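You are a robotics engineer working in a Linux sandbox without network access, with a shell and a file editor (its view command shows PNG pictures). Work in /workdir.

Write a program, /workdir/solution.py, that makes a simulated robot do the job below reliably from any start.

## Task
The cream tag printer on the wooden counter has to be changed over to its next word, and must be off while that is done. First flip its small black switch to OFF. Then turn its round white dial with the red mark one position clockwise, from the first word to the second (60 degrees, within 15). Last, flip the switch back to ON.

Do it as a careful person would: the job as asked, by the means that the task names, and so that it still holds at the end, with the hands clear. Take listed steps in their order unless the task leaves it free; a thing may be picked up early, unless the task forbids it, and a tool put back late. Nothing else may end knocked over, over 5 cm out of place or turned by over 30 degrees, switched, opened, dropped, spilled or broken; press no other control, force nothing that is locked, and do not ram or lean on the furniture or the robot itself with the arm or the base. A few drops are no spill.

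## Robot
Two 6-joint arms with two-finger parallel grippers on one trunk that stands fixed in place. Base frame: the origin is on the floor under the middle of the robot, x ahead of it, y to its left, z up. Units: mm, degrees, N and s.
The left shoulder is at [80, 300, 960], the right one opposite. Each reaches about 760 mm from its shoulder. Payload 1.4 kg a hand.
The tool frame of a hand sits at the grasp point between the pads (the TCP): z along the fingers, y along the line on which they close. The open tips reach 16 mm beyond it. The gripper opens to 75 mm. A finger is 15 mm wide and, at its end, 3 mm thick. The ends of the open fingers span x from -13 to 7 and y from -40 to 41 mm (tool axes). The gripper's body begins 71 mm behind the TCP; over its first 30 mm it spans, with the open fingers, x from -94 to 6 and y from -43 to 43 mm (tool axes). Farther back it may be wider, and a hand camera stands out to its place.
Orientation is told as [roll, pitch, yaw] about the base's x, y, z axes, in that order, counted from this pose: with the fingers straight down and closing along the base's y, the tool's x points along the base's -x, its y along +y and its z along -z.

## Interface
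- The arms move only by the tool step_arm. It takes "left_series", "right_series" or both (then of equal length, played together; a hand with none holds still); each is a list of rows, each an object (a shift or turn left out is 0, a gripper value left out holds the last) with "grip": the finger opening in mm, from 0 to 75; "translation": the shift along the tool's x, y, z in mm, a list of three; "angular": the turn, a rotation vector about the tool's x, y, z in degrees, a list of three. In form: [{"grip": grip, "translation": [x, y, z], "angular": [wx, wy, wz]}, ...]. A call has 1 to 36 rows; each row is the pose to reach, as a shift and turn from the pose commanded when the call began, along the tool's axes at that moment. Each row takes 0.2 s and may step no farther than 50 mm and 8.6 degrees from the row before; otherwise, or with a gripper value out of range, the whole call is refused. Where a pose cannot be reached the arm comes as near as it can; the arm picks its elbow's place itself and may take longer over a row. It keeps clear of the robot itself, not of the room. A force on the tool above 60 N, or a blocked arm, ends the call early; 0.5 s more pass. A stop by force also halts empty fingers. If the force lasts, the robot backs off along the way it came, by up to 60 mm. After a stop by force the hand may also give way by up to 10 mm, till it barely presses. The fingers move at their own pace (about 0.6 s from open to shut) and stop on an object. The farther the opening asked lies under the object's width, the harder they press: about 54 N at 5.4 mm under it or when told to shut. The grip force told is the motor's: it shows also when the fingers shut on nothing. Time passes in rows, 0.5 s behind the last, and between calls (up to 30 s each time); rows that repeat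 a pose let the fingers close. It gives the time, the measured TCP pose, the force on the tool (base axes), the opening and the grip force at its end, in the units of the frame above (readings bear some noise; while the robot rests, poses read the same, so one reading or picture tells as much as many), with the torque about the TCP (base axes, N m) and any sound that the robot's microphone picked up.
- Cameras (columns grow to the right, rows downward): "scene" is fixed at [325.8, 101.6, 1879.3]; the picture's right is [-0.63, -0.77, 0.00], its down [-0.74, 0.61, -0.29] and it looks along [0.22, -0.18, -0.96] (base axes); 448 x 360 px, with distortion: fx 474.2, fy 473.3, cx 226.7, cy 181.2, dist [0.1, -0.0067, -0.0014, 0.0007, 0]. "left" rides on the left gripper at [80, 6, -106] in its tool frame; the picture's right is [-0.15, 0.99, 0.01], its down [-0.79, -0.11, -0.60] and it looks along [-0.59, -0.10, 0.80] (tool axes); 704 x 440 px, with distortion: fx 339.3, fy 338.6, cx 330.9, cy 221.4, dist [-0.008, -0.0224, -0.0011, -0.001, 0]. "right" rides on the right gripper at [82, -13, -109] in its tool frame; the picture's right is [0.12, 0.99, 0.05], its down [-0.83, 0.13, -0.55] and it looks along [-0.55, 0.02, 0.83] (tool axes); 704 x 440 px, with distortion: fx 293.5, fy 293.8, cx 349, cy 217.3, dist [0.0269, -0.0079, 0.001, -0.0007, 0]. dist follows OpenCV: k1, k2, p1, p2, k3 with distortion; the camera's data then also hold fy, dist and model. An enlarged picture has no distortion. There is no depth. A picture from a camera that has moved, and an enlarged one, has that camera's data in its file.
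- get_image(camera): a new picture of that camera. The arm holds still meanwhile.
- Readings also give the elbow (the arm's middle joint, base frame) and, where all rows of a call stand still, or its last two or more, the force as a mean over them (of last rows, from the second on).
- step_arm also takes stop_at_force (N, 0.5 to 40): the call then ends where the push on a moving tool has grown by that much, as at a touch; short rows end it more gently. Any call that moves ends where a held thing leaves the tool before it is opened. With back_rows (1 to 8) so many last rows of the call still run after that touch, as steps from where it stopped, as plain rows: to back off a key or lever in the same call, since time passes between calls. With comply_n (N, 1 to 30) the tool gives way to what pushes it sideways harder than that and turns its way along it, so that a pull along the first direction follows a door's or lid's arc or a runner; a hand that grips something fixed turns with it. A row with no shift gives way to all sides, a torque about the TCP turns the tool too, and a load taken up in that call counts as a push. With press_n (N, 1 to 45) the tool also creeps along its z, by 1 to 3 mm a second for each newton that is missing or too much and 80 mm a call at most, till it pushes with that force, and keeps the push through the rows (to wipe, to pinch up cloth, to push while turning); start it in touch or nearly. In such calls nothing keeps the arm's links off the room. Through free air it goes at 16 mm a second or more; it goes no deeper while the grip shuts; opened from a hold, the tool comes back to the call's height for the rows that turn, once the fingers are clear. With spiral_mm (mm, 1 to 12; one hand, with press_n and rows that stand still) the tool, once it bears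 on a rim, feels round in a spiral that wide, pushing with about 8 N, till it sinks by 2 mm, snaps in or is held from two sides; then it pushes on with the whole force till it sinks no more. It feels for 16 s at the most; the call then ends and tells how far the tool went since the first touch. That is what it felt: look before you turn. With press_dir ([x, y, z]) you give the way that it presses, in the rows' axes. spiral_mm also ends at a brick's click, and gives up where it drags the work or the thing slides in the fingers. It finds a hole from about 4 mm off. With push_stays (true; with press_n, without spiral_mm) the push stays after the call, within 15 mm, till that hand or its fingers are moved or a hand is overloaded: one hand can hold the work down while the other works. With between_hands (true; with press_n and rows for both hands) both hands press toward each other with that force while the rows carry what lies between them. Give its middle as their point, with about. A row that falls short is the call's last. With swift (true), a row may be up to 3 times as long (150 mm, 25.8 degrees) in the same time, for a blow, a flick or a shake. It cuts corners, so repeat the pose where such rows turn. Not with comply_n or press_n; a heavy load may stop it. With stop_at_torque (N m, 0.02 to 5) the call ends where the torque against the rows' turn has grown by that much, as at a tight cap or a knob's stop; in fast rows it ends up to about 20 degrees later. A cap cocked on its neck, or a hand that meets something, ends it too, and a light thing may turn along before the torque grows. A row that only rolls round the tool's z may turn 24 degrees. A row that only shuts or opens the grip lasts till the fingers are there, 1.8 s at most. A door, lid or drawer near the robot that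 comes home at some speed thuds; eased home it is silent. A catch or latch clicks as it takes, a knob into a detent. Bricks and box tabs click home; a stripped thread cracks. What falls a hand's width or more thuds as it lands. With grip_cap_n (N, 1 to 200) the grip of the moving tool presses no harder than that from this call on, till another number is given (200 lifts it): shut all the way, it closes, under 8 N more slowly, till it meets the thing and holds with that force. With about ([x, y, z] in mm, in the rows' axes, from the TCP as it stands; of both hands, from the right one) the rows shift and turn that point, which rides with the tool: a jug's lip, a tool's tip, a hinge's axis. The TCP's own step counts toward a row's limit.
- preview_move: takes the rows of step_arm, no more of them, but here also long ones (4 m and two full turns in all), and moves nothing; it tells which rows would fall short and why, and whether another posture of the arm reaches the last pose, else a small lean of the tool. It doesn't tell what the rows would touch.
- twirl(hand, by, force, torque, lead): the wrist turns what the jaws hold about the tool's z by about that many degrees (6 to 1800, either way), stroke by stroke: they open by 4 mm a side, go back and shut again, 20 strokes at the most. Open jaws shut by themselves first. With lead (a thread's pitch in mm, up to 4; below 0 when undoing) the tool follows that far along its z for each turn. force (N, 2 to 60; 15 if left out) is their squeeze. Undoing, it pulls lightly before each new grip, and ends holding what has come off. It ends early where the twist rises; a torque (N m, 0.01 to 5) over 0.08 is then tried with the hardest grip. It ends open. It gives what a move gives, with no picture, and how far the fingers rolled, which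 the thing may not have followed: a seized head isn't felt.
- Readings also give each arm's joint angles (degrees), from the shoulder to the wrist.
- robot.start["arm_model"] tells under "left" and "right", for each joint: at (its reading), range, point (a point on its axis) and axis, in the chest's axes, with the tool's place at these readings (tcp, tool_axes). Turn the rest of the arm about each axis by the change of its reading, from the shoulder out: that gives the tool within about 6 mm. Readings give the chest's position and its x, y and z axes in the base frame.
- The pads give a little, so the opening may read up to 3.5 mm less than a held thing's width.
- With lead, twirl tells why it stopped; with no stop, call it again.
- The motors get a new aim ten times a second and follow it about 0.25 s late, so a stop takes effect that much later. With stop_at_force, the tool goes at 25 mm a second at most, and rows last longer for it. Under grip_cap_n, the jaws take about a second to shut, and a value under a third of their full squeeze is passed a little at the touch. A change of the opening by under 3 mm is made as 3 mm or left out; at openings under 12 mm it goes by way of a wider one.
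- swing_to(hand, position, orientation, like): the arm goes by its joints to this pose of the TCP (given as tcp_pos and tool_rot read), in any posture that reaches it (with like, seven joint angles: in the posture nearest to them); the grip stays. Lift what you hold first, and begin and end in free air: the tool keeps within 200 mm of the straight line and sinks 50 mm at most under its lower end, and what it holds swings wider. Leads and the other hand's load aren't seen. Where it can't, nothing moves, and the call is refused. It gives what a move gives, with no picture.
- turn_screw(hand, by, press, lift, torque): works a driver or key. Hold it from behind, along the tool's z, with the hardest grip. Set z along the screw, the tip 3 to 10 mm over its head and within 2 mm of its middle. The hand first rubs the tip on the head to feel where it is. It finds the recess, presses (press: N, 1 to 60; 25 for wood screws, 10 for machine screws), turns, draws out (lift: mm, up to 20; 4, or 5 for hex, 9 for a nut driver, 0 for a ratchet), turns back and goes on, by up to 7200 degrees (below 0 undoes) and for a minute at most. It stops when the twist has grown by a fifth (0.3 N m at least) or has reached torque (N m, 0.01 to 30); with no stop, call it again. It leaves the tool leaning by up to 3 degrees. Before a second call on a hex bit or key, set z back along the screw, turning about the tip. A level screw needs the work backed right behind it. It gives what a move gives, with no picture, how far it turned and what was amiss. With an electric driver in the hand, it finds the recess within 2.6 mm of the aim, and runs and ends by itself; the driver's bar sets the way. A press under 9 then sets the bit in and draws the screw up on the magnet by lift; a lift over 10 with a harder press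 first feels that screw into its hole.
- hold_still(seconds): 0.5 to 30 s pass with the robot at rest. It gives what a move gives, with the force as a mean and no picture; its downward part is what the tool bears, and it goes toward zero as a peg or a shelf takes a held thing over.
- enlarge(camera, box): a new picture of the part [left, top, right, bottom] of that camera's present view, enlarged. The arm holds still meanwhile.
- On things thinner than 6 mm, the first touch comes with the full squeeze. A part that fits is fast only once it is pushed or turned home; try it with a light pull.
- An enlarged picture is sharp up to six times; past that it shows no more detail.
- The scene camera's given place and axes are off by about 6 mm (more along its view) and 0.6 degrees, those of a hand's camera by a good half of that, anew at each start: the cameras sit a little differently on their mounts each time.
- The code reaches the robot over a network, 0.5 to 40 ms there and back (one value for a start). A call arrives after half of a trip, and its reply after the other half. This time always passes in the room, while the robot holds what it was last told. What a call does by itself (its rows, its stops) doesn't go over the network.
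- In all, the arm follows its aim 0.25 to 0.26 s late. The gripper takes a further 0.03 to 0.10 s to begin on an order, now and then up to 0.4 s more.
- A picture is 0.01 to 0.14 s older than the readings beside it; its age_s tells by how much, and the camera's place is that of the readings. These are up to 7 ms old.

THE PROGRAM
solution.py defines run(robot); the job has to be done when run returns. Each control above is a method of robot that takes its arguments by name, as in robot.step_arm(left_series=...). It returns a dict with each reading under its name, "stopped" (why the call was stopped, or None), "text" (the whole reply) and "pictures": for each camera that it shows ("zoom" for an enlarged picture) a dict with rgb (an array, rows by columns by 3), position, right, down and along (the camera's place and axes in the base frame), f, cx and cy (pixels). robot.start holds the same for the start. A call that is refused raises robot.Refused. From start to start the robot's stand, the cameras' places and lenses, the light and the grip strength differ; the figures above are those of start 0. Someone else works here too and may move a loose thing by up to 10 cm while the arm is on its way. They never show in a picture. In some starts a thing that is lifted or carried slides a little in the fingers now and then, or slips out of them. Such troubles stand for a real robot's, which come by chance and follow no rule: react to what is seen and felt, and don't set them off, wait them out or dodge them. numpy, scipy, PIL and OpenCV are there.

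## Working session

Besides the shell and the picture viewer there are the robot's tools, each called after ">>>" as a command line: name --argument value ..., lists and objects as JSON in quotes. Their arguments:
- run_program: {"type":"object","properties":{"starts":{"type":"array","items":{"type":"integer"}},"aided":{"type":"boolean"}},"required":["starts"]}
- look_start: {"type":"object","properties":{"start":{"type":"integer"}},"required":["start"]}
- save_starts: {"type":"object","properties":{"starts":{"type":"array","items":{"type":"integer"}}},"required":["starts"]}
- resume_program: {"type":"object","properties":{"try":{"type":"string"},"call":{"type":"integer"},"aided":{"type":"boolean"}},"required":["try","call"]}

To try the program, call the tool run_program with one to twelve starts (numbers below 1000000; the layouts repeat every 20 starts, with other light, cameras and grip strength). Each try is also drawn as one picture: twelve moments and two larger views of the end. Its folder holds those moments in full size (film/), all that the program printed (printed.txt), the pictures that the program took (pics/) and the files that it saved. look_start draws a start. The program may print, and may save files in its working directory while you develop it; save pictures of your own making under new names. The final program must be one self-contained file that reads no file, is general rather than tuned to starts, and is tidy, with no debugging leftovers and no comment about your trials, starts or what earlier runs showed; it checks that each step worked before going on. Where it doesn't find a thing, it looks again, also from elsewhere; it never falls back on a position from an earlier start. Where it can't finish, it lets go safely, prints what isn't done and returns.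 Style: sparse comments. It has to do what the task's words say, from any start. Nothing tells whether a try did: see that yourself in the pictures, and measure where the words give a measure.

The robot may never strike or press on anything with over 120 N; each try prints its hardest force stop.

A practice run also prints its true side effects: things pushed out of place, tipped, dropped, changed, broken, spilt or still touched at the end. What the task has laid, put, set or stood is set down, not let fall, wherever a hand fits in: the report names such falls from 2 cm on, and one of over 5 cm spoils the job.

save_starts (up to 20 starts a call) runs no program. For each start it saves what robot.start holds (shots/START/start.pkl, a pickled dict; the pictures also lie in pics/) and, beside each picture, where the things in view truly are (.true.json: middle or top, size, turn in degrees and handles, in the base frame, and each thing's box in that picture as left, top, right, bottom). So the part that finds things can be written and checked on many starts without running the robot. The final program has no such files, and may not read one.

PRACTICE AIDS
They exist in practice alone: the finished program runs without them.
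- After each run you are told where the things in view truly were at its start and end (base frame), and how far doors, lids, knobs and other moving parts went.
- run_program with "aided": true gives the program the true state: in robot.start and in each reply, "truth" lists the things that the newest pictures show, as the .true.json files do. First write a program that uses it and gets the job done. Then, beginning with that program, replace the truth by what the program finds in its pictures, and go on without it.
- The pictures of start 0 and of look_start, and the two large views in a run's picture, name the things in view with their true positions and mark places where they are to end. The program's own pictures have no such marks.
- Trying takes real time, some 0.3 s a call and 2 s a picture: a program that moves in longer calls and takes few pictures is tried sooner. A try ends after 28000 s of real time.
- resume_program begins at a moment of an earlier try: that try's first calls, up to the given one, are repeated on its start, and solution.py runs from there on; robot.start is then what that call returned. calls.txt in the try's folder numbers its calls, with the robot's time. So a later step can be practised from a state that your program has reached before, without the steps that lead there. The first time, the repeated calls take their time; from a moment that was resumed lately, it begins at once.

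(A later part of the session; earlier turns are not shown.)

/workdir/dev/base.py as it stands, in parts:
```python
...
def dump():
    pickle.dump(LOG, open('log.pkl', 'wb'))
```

View /workdir/dev/a.png

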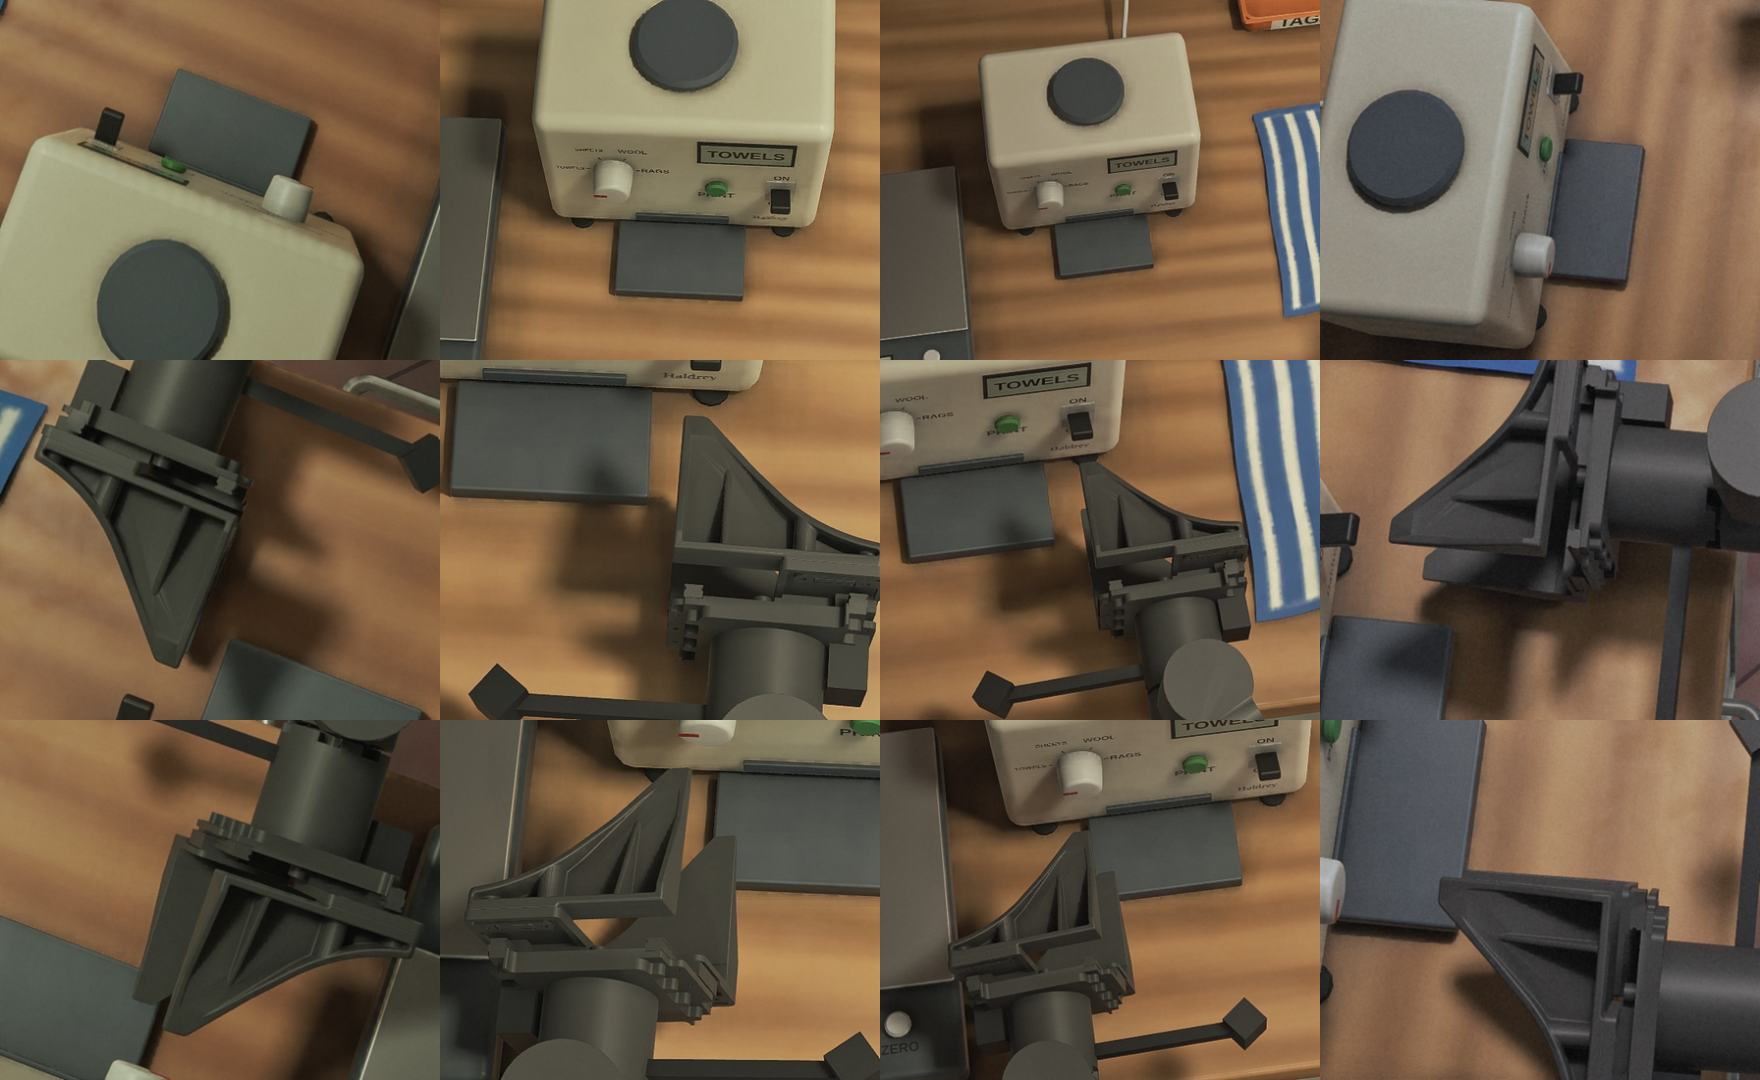

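View /workdir/dev/b.png

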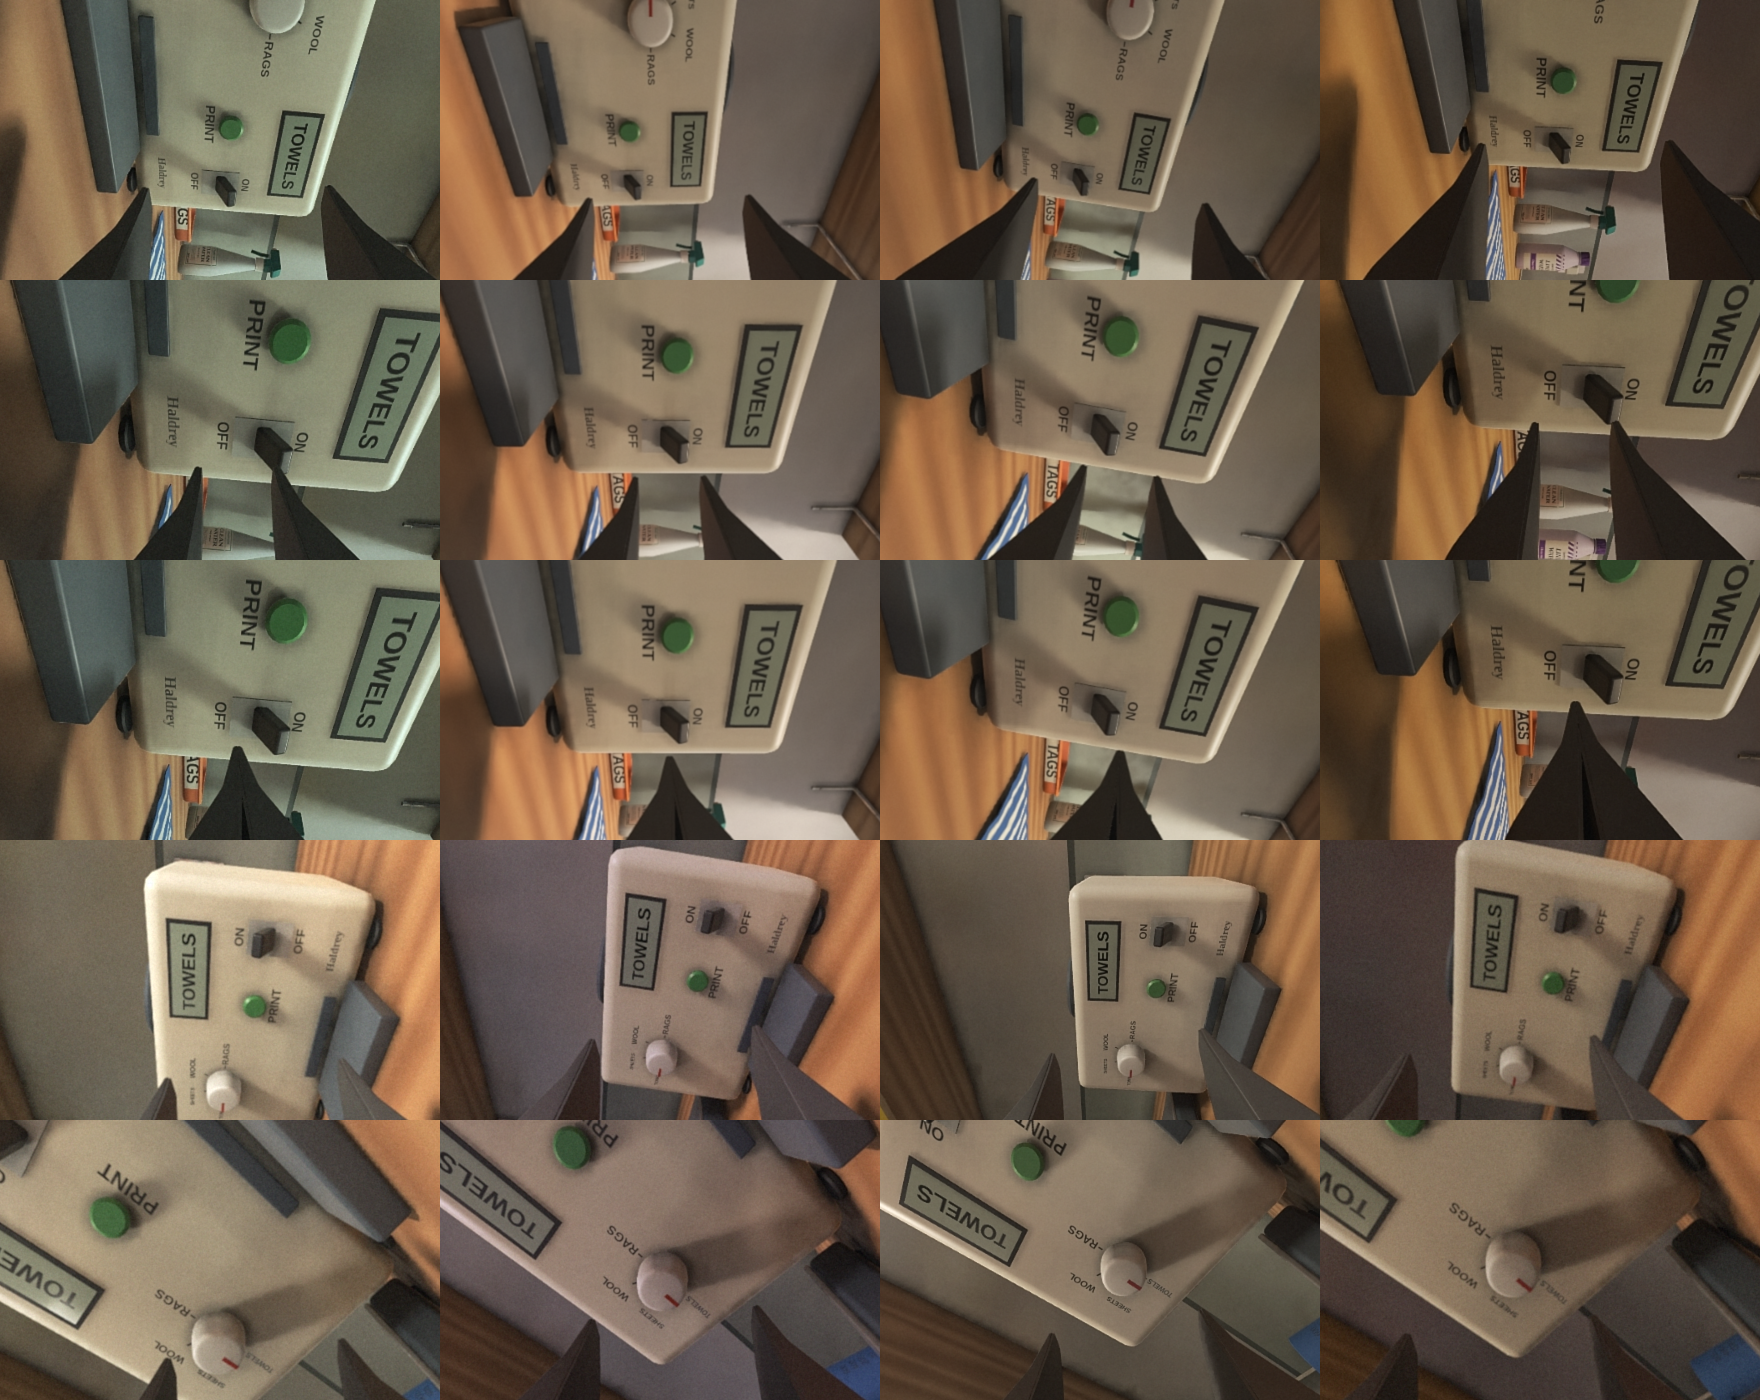

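```bash
cd /workdir; cat > dev/data.py <<'E'
import pickle,cv2,numpy as np,json
from scipy.spatial.transform import Rotation as Rot
np.set_printoptions(suppress=True, precision=1, linewidth=200)
def pose(R,p):
    T=np.eye(4);T[:3,:3]=R;T[:3,3]=p;return T
def true_pose(things):
    T={o['name']:o for o in things}
    sw=np.array(T['tag printer switch']['pivot']); di=np.array(T['tag printer word dial']['pivot'])
    u=di-sw; yaw=np.arctan2(-u[0],u[1])
    B=Rot.from_euler('z',yaw).as_matrix()@np.array([[0,0,-1],[-1,0,0],[0,1,0]])
    return pose(B,(di-B@[-55,105,0]+sw-B@[80,80,0])/2)
def truth(i):
    return true_pose(json.load(open(f'/workdir/shots/{i}/pics/000_scene.true.json'))['things'])
def cam(p):
    return pose(Rot.from_matrix(np.array([p['right'],p['down'],p['along']]).T).as_matrix(),p['position'])
def pics():
    out=[]
    for i,d in [(0,'003'),(1,'004'),(2,'004'),(3,'004'),(4,'004')]:
        for t,s,r in pickle.load(open(f'/workdir/runs/{d}_start{i}/log.pkl','rb')):
            if t=='start': continue
            out.append((i,t,s,list(r['pictures'].values())[0],r.get('arm')))
    return out
E
cat > dev/rect.py <<'E'
from data import *
P={(i,t,s):p for i,t,s,p,a in pics()}
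def KD(p): return np.array([[p['f'],0,p['cx']],[0,p.get('fy',p['f']),p['cy']],[0,0,1]]),np.array(p.get('dist',np.zeros(5)),float)
def rect(p,T,plane):
    K,D=KD(p)
    a,b=np.meshgrid(np.arange(-130,130,1/3),np.arange(190,-10,-1/3))
    W=plane(a.ravel(),b.ravel())
    uv=cv2.projectPoints(W@T[:3,:3].T+T[:3,3],np.zeros(3),np.zeros(3),K,D)[0].reshape(*a.shape,2).astype('f4')
    im=cv2.remap(p['rgb'][:,:,::-1].copy(),uv,None,cv2.INTER_CUBIC)
    for x in range(-120,130,20):
        cv2.putText(im,str(x),((x+130)*3-10,12),0,.4,(0,255,255))
        for y in range(0,190,20):
            cv2.circle(im,((x+130)*3,(190-y)*3),1,(0,0,255),-1)
            if x==-120: cv2.putText(im,str(y),(0,(190-y)*3),0,.4,(0,255,255))
    return im
face=lambda a,b:np.c_[a,b,0*a]
ims=[]
for i in (2,3):
    p=P[i,'printer','scene'];ims.append(rect(p,np.linalg.inv(cam(p))@truth(i),face))
cv2.imwrite('/workdir/dev/a.png',np.hstack(ims))
E
cd dev; python3 rect.py
```

```text
(no output)
```

View /workdir/dev/a.png

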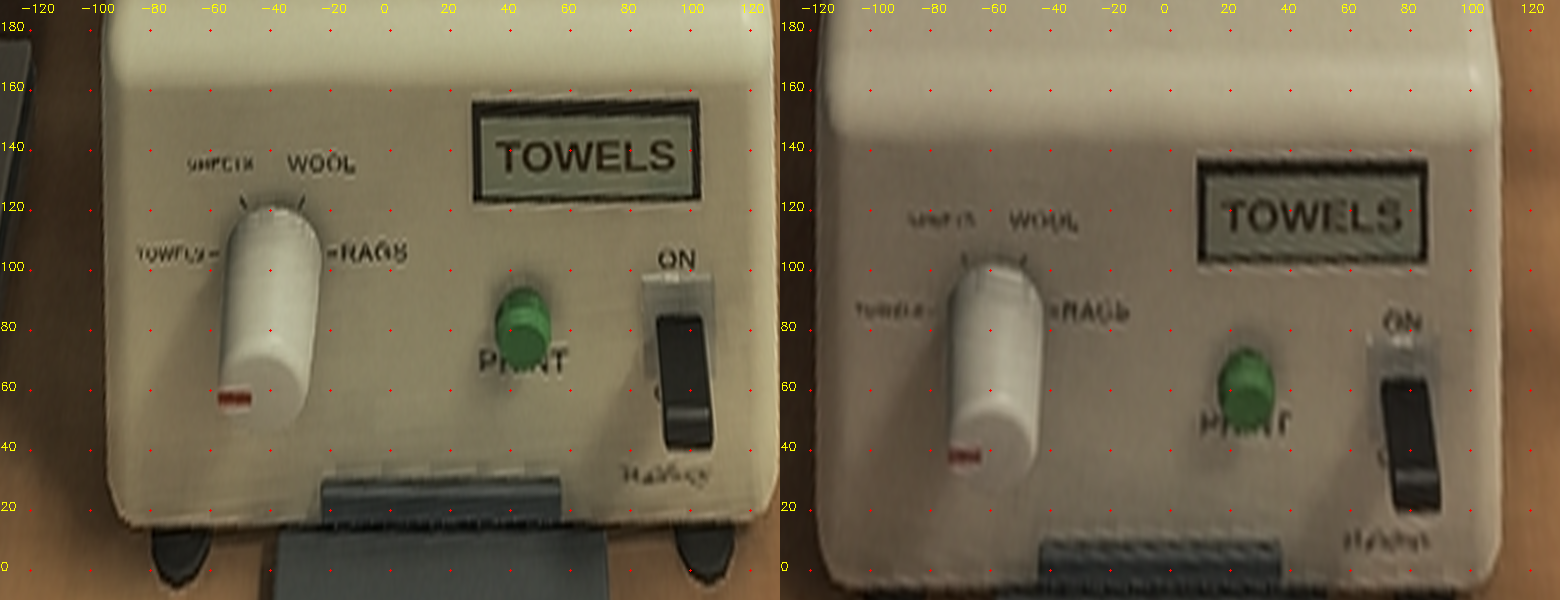

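```bash
cd /workdir/dev; cat > vis0.py <<'E'
import itertools
from data import *
def move(T,P): return P@T[:3,:3].T+T[:3,3]
def box(x,y,z): return np.array(list(itertools.product(x,y,z)),float)
def ring(x,y,z,r,n=24):
    a=np.arange(n)*2*np.pi/n
    return np.c_[x+r*np.cos(a),y+r*np.sin(a),np.full(n,z)]
def rounded(x,y,z,r):
    ball=np.vstack([ring(0,0,r*np.sin(a),r*np.cos(a),16) for a in np.linspace(-np.pi/2,np.pi/2,9)])
    return (box(*[(lo+r,hi-r) for lo,hi in (x,y,z)])[:,None]+ball).reshape(-1,3)
class View:
    def __init__(s,p):
        s.K=np.array([[p['f'],0,p['cx']],[0,p.get('fy',p['f']),p['cy']],[0,0,1]])
        s.size=p['rgb'].shape[1::-1]
        m=cv2.initUndistortRectifyMap(s.K,np.array(p.get('dist',np.zeros(5)),float),None,s.K,s.size,cv2.CV_32FC1)
        s.rgb=cv2.remap(p['rgb'].astype('f4'),*m,cv2.INTER_LINEAR,borderMode=cv2.BORDER_REPLICATE)
        s.grey=cv2.GaussianBlur(s.rgb.mean(2),(0,0),0.8)
        s.pose=cam(p)
    def project(s,P):
        q=P@s.K.T
        return q[:,:2]/np.maximum(q[:,2:],5)
def outline(view,parts,T,gap=3):
    I,J,S,N,G,W=[],[],[],[],[],[]
    cover=np.zeros(view.size[::-1],np.uint8)
    if hasattr(view,'mask'): cover|=view.mask
    offs=np.cumsum([0]+[len(p[1]) for p in parts])
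    for k in reversed(range(len(parts))):
        name,V,sign=parts[k]
        uv=view.project(move(T,V))
        h=cv2.convexHull(uv.astype('f4'),returnPoints=False)[:,0]
        nx=np.roll(h,-1);d=uv[nx]-uv[h];L=np.linalg.norm(d,axis=1)+1e-9
        c=np.r_[0,np.cumsum(L)];s=np.arange(gap/2,c[-1],gap);e=np.searchsorted(c,s)-1;t=(s-c[e])/L[e]
        P=V[h[e]]*(1-t[:,None])+V[nx[e]]*t[:,None]
        q=np.round(view.project(move(T,P))).astype(int)
        ok=((q>=3)&(q<np.array(view.size)-3)).all(1)
        ok[ok]=cover[q[ok,1],q[ok,0]]==0
        n=np.c_[d[e,1],-d[e,0]]/L[e,None]
        if sign is not None:
            I.append(h[e][ok]+offs[k]);J.append(nx[e][ok]+offs[k]);S.append(t[ok]);N.append(n[ok]);G.append(np.full(ok.sum(),sign));W.append(np.full(ok.sum(),k))
        poly=np.round(uv[h]).astype(np.int32)
        cv2.fillConvexPoly(cover,poly,1)
        if name!='glass': cv2.polylines(cover,[poly],True,1,3)
    return [np.concatenate(a) for a in (I,J,S,N,G,W)]
def edges(view,uv,n,sign,reach):
    o=np.arange(-reach-2,reach+3)
    prof=cv2.remap(view.grey,(uv[:,None]+o[:,None]*n[:,None]).astype('f4'),None,cv2.INTER_LINEAR,borderMode=cv2.BORDER_REPLICATE)
    g=(prof[:,2:]-prof[:,:-2])/(prof.mean(1,keepdims=True)+10)
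    g=np.where(sign[:,None]==0,abs(g),g*sign[:,None])
    c=g[:,1:-1];peak=(c>=g[:,:-2])&(c>g[:,2:])
    sc=np.where(peak,c,0)*np.exp(-.5*(o[2:-2]/reach)**2)
    k=sc.argmax(1);r=np.arange(len(k))
    a,b,d=g[r,k],g[r,k+1],g[r,k+2]
    off=k-reach+np.clip((a-d)/np.minimum(2*(a-2*b+d),-1e-6),-.5,.5)
    return off,np.clip(sc[r,k]/0.15,0,1)
def step(x,c):
    R=Rot.from_rotvec(x[:3],degrees=True).as_matrix()
    return pose(R,c-R@c+x[3:])
def refine(view,parts,T,reaches=(8,6,4,3,2,2),sig=(5,5,5,50,50,50)):
    V=np.vstack([p[1] for p in parts])
    T0=T;x=np.zeros(6);c=None
    for reach in reaches:
        I,J,S,N,G,W=outline(view,parts,T)
        P=V[I]*(1-S[:,None])+V[J]*S[:,None]
        if c is None: c=P.mean(0)
        uv=view.project(move(T,P));off,w0=edges(view,uv,N,G,reach)
        f=lambda x:((view.project(move(T0@step(x,c),P))-uv)*N).sum(1)-off
        for _ in range(3):
            r=f(x);Jm=np.array([(f(x+d)-r)/.01 for d in np.eye(6)*.01]).T
            w=w0/(1+(r/(reach/3))**2)**2*0.2
            pr=1/np.array(sig,float)**2
            x=x-np.linalg.solve(Jm.T@(Jm*w[:,None])+np.diag(pr),Jm.T@(w*r)+pr*x)
        T=T0@step(x,c)
    r=f(x)
    return T,dict(I=I,J=J,S=S,N=N,W=W,tgt=uv+N*off[:,None],w=w0,r=r,q=np.mean((abs(r)<1)&(w0>.3)))
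def search(view,parts,Ts,reach,blur=2,stride=2):
    V=np.vstack([p[1] for p in parts])
    g=np.log(cv2.GaussianBlur(view.grey,(0,0),blur)+10)
    gy,gx=np.gradient(g);m=np.hypot(gx,gy)+0.02
    Fx,Fy=[np.pad(a/m,reach).astype('f4') for a in (gx,gy)]
    Fx,Fy=[np.lib.stride_tricks.sliding_window_view(a,(2*reach+1,)*2)[:,:,::stride,::stride] for a in (Fx,Fy)]
    best=(-1,None)
    for T in Ts:
        I,J,S,N,G,W=outline(view,parts,T,8)
        P=V[I]*(1-S[:,None])+V[J]*S[:,None];Pc=move(T,P)
        q=np.round(view.project(Pc)).astype(int);n=(N*G[:,None]).astype('f4')
        sc=(np.tensordot(n[:,0],Fx[q[:,1],q[:,0]],1)+np.tensordot(n[:,1],Fy[q[:,1],q[:,0]],1))/(len(q)+20)
        k=np.unravel_index(sc.argmax(),sc.shape)
        if sc[k]>best[0]:
            c=Pc.mean(0);d=np.linalg.solve(view.K,np.r_[view.project(c[None])[0]+np.array(k[::-1])*stride-reach,1])
            best=(sc[k],pose(Rot.align_vectors([d/np.linalg.norm(d)],[c/np.linalg.norm(c)])[0].as_matrix(),[0,0,0])@T)
    return best
def draw(view,parts,T,info=None):
    im=np.clip(view.rgb[:,:,::-1]*1.2,0,255).astype(np.uint8).copy()
    V=np.vstack([p[1] for p in parts])
    I,J,S,N,G,W=outline(view,parts,T)
    for q in view.project(move(T,V[I]*(1-S[:,None])+V[J]*S[:,None])): im[int(round(q[1])),int(round(q[0]))]=(255,255,0)
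    if info:
        for q,r,w in zip(info['tgt'],info['r'],info['w']):
            if abs(r)>1 or w<.3: cv2.circle(im,tuple(np.round(q).astype(int)),0,(0,0,255),-1)
    return im
M0=dict(bx=115,by0=10,by1=170,bz=0,br=10,lz=-80,lr=42,tx=55,ty0=4,ty1=20,tz=65,sx=40,sy0=21,sy1=31,sz=3,dx0=12,dx1=88,dy0=122,dy1=156,dz=1,fr=3,pr=9,pz=6,pr2=8,kr=16,kr2=15,kz2=22,kr3=13,vw=7.5,vt=3.5,vl=24,vz=0)
def model(m,lever=25):
    lev=rounded((-m['vw'],m['vw']),(-m['vt'],m['vt']),(1,m['vl']),1.2)@Rot.from_euler('x',-lever,degrees=True).as_matrix().T+[80,80,m['vz']]
    return [('lid',np.vstack([ring(0,m['lz'],170,m['lr']),ring(0,m['lz'],180,m['lr']-1)])[:,[0,2,1]],1),
     ('body',rounded((-m['bx'],m['bx']),(m['by0'],m['by1']),(-140,m['bz']),m['br']),-1),
     ('frame',box((m['dx0'],m['dx1']),(m['dy0'],m['dy1']),(0,m['dz'])),1),
     ('glass',box((m['dx0']+m['fr'],m['dx1']-m['fr']),(m['dy0']+m['fr'],m['dy1']-m['fr']),(m['dz'],)),-1),
     ('slot',box((-m['sx'],m['sx']),(m['sy0'],m['sy1']),(0,m['sz'])),1),
     ('tray',box((-m['tx'],m['tx']),(m['ty0'],m['ty1']),(0,m['tz'])),1),
     ('button',np.vstack([ring(28,85,0,m['pr']),ring(28,85,m['pz']-1,m['pr']),ring(28,85,m['pz'],m['pr2'])]),1),
     ('dial',np.vstack([ring(-55,105,0,m['kr']),ring(-55,105,m['kz2'],m['kr2']),ring(-55,105,24,m['kr3'])]),0),
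     ('lever',lev,1)]
E
cat > fit0.py <<'E'
from vis0 import *
import time
parts=model(M0);out=[];ims=[]
for i,t,s,p,a in pics():
    if t in('hand','half','shut'): continue
    v=View(p);T=np.linalg.inv(v.pose)@truth(i);t0=time.time()
    c=move(T,np.array([[0,90,0.]]))[0];d=c/np.linalg.norm(c)
    for reach in (50,12):
        Ts=[pose(Rot.from_rotvec(d*r,degrees=True).as_matrix(),d*z)@T for r in(-6,-3,0,3,6) for z in(-20,-10,0,10,20)]
        sc,T=search(v,parts,Ts,reach)
    T,info=refine(v,parts,T)
    print(i,t,s,round(sc,2),round(info['q'],2),round(time.time()-t0,1))
    out.append(((i,t,s),v,T));ims.append(draw(v,parts,T,info))
pickle.dump(out,open('fits.pkl','wb'))
sel=[im[:300,100:600] for im,o in zip(ims,out) if o[0][0] in(1,2) and o[0][2]!='scene']
cv2.imwrite('a.png',np.vstack([np.hstack(sel[r*3:r*3+3]) for r in range(4)]))
E
python3 fit0.py | column -c 200
```

```text
bash: column: command not found
Exception ignored on flushing sys.stdout:
BrokenPipeError: [Errno 32] Broken pipe
```

View /workdir/dev/a.png

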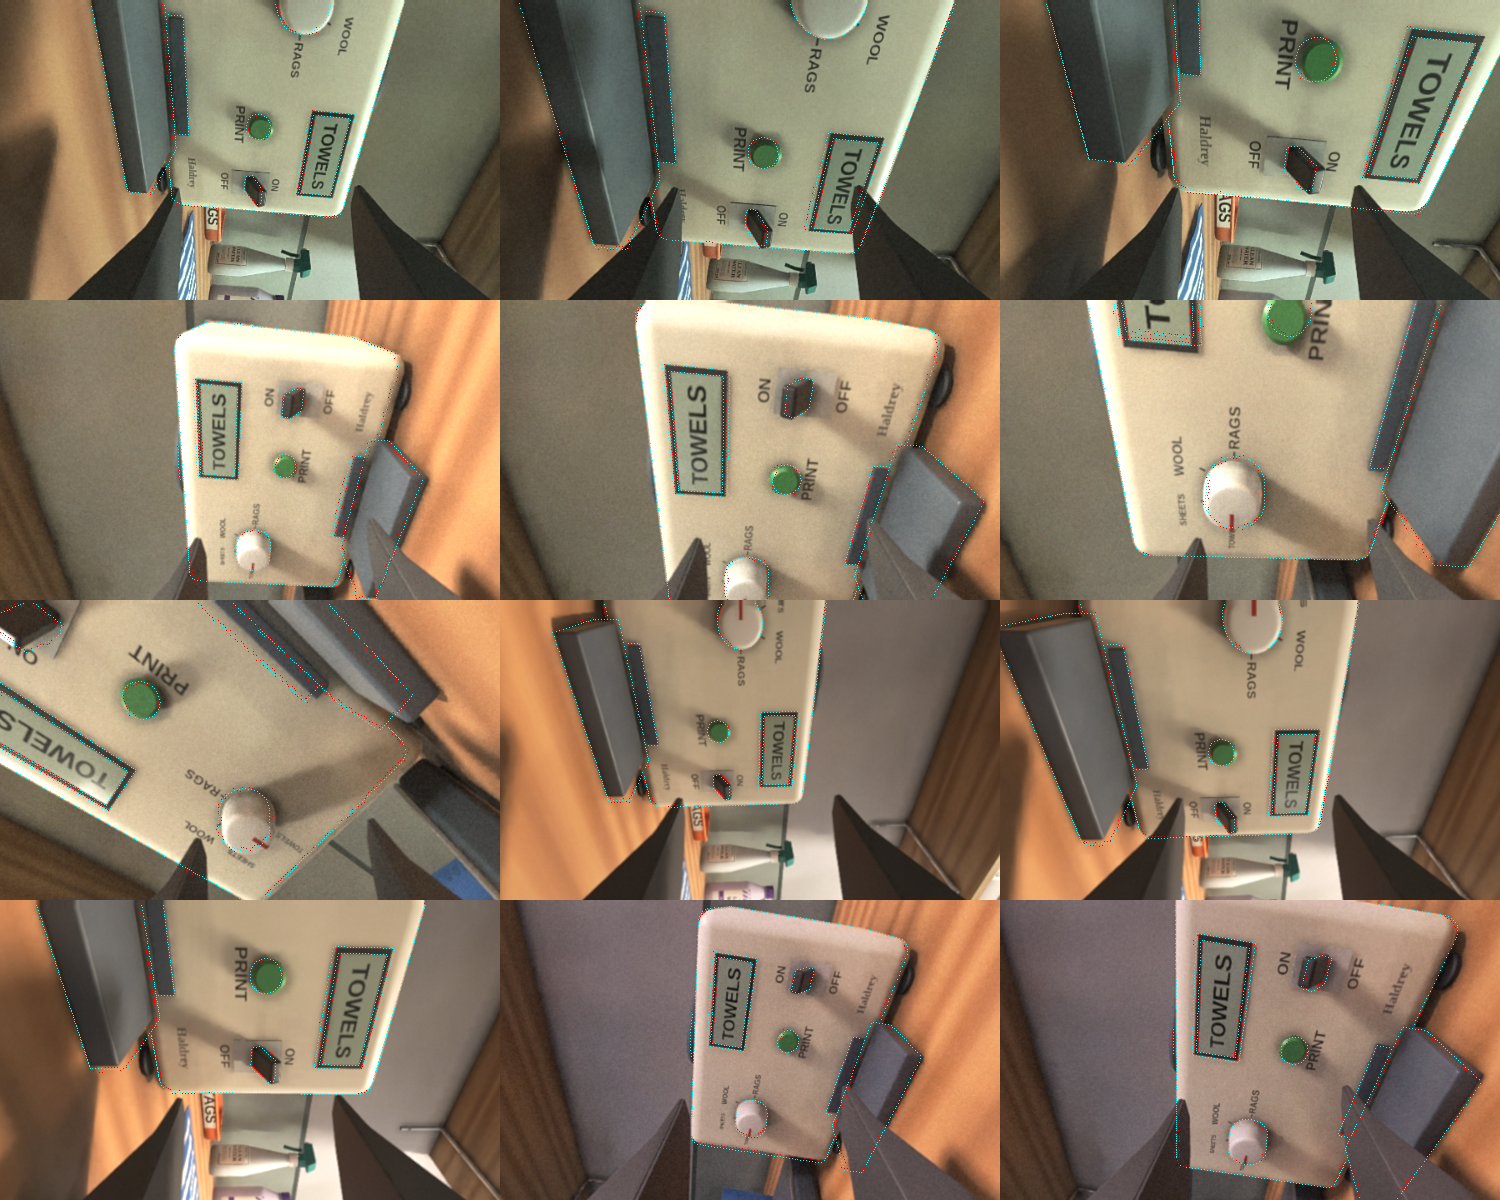

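```bash
cd /workdir/dev; cat > ba.py <<'E'
from vis0 import *
import vis0
F=pickle.load(open('fits.pkl','rb'))
m=dict(M0,tap=0,tapz=0,tr=1.5,dz2=1.2);keys=list(m)
def model(m,lever=25):
    P=vis0.model(m,lever)
    V=P[1][1].copy();V[:,0]-=np.sign(V[:,0])*m['tap']*(V[:,1]>90);V[:,2]-=np.sign(V[:,2]+70)*m['tapz']*(V[:,1]>90);P[1]=('body',V,-1)
    P[3][1][:,2]=m['dz2']
    P[5]=('tray',rounded((-m['tx'],m['tx']),(m['ty0'],m['ty1']),(0,m['tz']),m['tr']),1)
    return P
Ts=[f[2] for f in F]
m0=np.array([m[k] for k in keys],float)
for it,reach in enumerate([6,5,4,4,3,3,2,2,2]):
    parts=model(m);V=np.vstack([p[1] for p in parts])
    dV=[(np.vstack([p[1] for p in model(dict(m,**{k:m[k]+.01}))])) for k in keys]
    H=np.eye(len(keys))*1;g=(np.array([m[k] for k in keys])-m0)*1;qs=[];infos=[]
    for n,(key,v,_) in enumerate(F):
        T,o=refine(v,parts,Ts[n],reaches=(12,8,5,reach,reach) if it in(2,4) else (reach,reach));Ts[n]=T;qs.append(o['q']);infos.append(o)
        pt=lambda V:V[o['I']]*(1-o['S'][:,None])+V[o['J']]*o['S'][:,None]
        f=lambda T,V:((v.project(move(T,pt(V)))-o['tgt'])*o['N']).sum(1)
        r=f(T,V);w=o['w']/(1+(r/(reach/3))**2)**2
        A=np.array([(f(T,d)-r)/.01 for d in dV]).T;B=np.array([(f(T@step(d,np.array([0,90,0])),V)-r)/.01 for d in np.eye(6)*.01]).T
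        BB=np.linalg.inv(B.T@(B*w[:,None]));AB=A.T@(B*w[:,None])
        H+=A.T@(A*w[:,None])-AB@BB@AB.T;g+=A.T@(w*r)-AB@BB@(B.T@(w*r))
    d=-np.linalg.solve(H,g)*1.5
    for k,x in zip(keys,d): m[k]+=x
    print(it,np.mean(qs).round(3))
print({k:round(float(v),1) for k,v in m.items()})
for k,p in enumerate(parts):
    r=np.concatenate([o['r'][o['W']==k] for o in infos]);w=np.concatenate([o['w'][o['W']==k] for o in infos]);print(p[0],len(r),np.mean((abs(r)<1)&(w>.3)).round(2),np.median(abs(r)).round(2))
for (key,v,_),T,q in zip(F,Ts,qs):
    true=truth(key[0])@np.linalg.inv(T)
    print(key,round(q,2),'cam true-read',true[:3,3]-v.pose[:3,3],Rot.from_matrix(true[:3,:3]@v.pose[:3,:3].T).as_rotvec(degrees=True))
pickle.dump((m,Ts),open('ba.pkl','wb'))
sel=[draw(v,parts,T,o)[:260,150:600] for (key,v,_),T,o in zip(F,Ts,infos) if key in[(1,'near','right'),(1,'near','left'),(1,'rolled','left'),(3,'mid','left'),(0,'near-','left'),(3,'mid','right')]]
cv2.imwrite('a.png',cv2.resize(np.vstack([np.hstack(sel[r*2:r*2+2]) for r in range(3)]),None,fx=1.7,fy=1.7))
E
time python3 ba.py
```

```text
0 0.566
1 0.743
2 0.796
3 0.809
4 0.814
5 0.814
6 0.815
7 0.813
8 0.812
{'bx': 115.0, 'by0': 5.4, 'by1': 170.1, 'bz': 0.2, 'br': 12.0, 'lz': -77.8, 'lr': 44.2, 'tx': 54.7, 'ty0': 0.5, 'ty1': 16.5, 'tz': 64.7, 'sx': 40.3, 'sy0': 19.5, 'sy1': 28.9, 'sz': 0.8, 'dx0': 12.0, 'dx1': 87.8, 'dy0': 122.2, 'dy1': 154.1, 'dz': 1.1, 'fr': 2.9, 'pr': 9.4, 'pz': 5.7, 'pr2': 8.5, 'kr': 16.0, 'kr2': 15.0, 'kz2': 21.5, 'kr3': 12.8, 'vw': 7.7, 'vt': 3.6, 'vl': 26.0, 'vz': -0.4, 'tap': 0.1, 'tapz': -0.2, 'tr': 0.5, 'dz2': 1.5}
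lid 303 0.74 0.49
body 9388 0.87 0.14
frame 3934 0.99 0.1
glass 3501 0.96 0.1
slot 2893 0.74 0.47
tray 6101 0.62 0.46
button 1190 0.63 0.58
dial 1764 0.74 0.4
lever 1112 0.76 0.29
(0, 'far', 'right') 0.91 cam true-read [ -0.6   3.7 -15.4] [-4.1  1.8 -0.8]
(0, 'far0', 'right') 0.73 cam true-read [-5.6 -7.  -9. ] [-4.4  1.4 -0.9]
(0, 'far-', 'right') 0.76 cam true-read [-3.9  2.   3.3] [-4.7  1.4 -0.8]
(0, 'near-', 'right') 0.72 cam true-read [-5.4  5.7  2.3] [-4.5  1.5 -0.8]
(0, 'near', 'right') 0.85 cam true-read [ -1.2   8.2 -14.4] [-3.9  2.1 -0.9]
(0, 'zoom', 'right') 0.83 cam true-read [ -1.    7.5 -15.7] [-3.9  1.7 -0.6]
(0, 'far', 'left') 0.75 cam true-read [-2.7  3.7 -6. ] [ 2.6 -0.1  0.2]
(0, 'far0', 'left') 0.85 cam true-read [-3.4  2.3  0.5] [ 2.4 -0.3  0.5]
(0, 'far-', 'left') 0.74 cam true-read [-2.6 -2.7  0.3] [ 2.5 -0.3 -0. ]
(0, 'near-', 'left') 0.61 cam true-read [-3.8 -4.   0.9] [ 2.5 -0.3 -0.1]
(0, 'near', 'left') 0.77 cam true-read [-3.5  0.7 -4.8] [2.4 0.1 0.4]
(0, 'zoom', 'left') 0.72 cam true-read [-4.7  1.7 -5.6] [ 2.5 -0.  -0.1]
(1, 'printer', 'scene') 0.75 cam true-read [ 5.3  0.5 -1.2] [ 0.6 -0.1  0.1]
(1, 'survey', 'right') 0.85 cam true-read [ 12.3   1.7 -22.5] [-5.3  3.1 -1.3]
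(1, 'mid', 'right') 0.75 cam true-read [ 11.4   4.  -22.6] [-5.1  3.4 -1.3]
(1, 'near', 'right') 0.86 cam true-read [ 12.    3.5 -21.3] [-4.7  3.7 -1.2]
(1, 'survey', 'left') 0.82 cam true-read [ 14.5  -2.8 -11.9] [2.5 2.9 0.9]
(1, 'mid', 'left') 0.79 cam true-read [ 13.8  -4.8 -12.6] [2.3 2.9 0.8]
(1, 'near', 'left') 0.78 cam true-read [ 15.8  -4.6 -13.1] [1.7 3.3 1.3]
(1, 'rolled', 'left') 0.76 cam true-read [  9.3  -1.  -11.9] [1.8 3.2 1.2]
(2, 'printer', 'scene') 0.87 cam true-read [-4.3  0.9 -1.9] [ 0.9 -0.3  0.2]
(2, 'survey', 'right') 0.83 cam true-read [-7.1  6.5 -2.1] [-0.8 -0.  -1.8]
(2, 'mid', 'right') 0.86 cam true-read [-8.  10.  -3.5] [-0.8 -0.2 -1.9]
(2, 'near', 'right') 0.87 cam true-read [-7.4  9.1 -3.9] [-1.  -0.1 -1.7]
(2, 'survey', 'left') 0.86 cam true-read [-1.3  5.1 -0.3] [ 0.9 -0.  -0.9]
(2, 'mid', 'left') 0.75 cam true-read [-2.6  2.9 -1.5] [ 0.9 -0.1 -0.8]
(2, 'near', 'left') 0.82 cam true-read [-2.1  3.1 -1. ] [ 0.9  0.  -0.7]
(2, 'rolled', 'left') 0.84 cam true-read [-1.4  4.7  0.4] [ 0.8  0.3 -1. ]
(3, 'printer', 'scene') 0.81 cam true-read [ 0.8 -2.7  5.2] [-0.1 -0.2  0. ]
(3, 'survey', 'right') 0.89 cam true-read [-3.2 -3.1 -5.8] [-2.9 -1.4  1.1]
(3, 'mid', 'right') 0.91 cam true-read [-4.3 -0.  -7.2] [-2.8 -1.5  0.9]
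(3, 'near', 'right') 0.87 cam true-read [-3.7 -1.3 -6.1] [-2.9 -1.4  1.1]
(3, 'survey', 'left') 0.84 cam true-read [-17.8  -3.4  -0.5] [ 4.2 -2.5 -0. ]
(3, 'mid', 'left') 0.82 cam true-read [-19.5  -4.1  -2.5] [ 4.6 -2.9  0. ]
(3, 'near', 'left') 0.85 cam true-read [-18.9  -5.6  -3.1] [ 5.  -3.2  0.3]
(3, 'rolled', 'left') 0.83 cam true-read [-13.4   7.8   0.9] [ 4.9 -2.7 -0.2]
(4, 'printer', 'scene') 0.8 cam true-read [-5.1 -0.2 -0.5] [-0.1 -0.   0.3]
(4, 'survey', 'right') 0.86 cam true-read [ 16.1  -0.3 -16.9] [-3.3  2.6 -0.8]
(4, 'mid', 'right') 0.81 cam true-read [ 15.3   2.2 -16.6] [-3.1  2.7 -0.9]
(4, 'near', 'right') 0.85 cam true-read [ 15.2   1.8 -15.1] [-2.5  3.1 -0.7]
(4, 'survey', 'left') 0.83 cam true-read [-16.3  -6.2  -1.2] [ 1.5 -2.7  0.9]
(4, 'mid', 'left') 0.8 cam true-read [-16.9  -7.9  -1.9] [ 1.7 -3.1  1. ]
(4, 'near', 'left') 0.82 cam true-read [-15.1  -8.3  -1.3] [ 2.1 -3.1  1. ]
(4, 'rolled', 'left') 0.87 cam true-read [-10.6  -0.4   0. ] [ 2.1 -3.   0.5]
real	0m7.019s
user	0m12.554s
sys	0m0.263s
```

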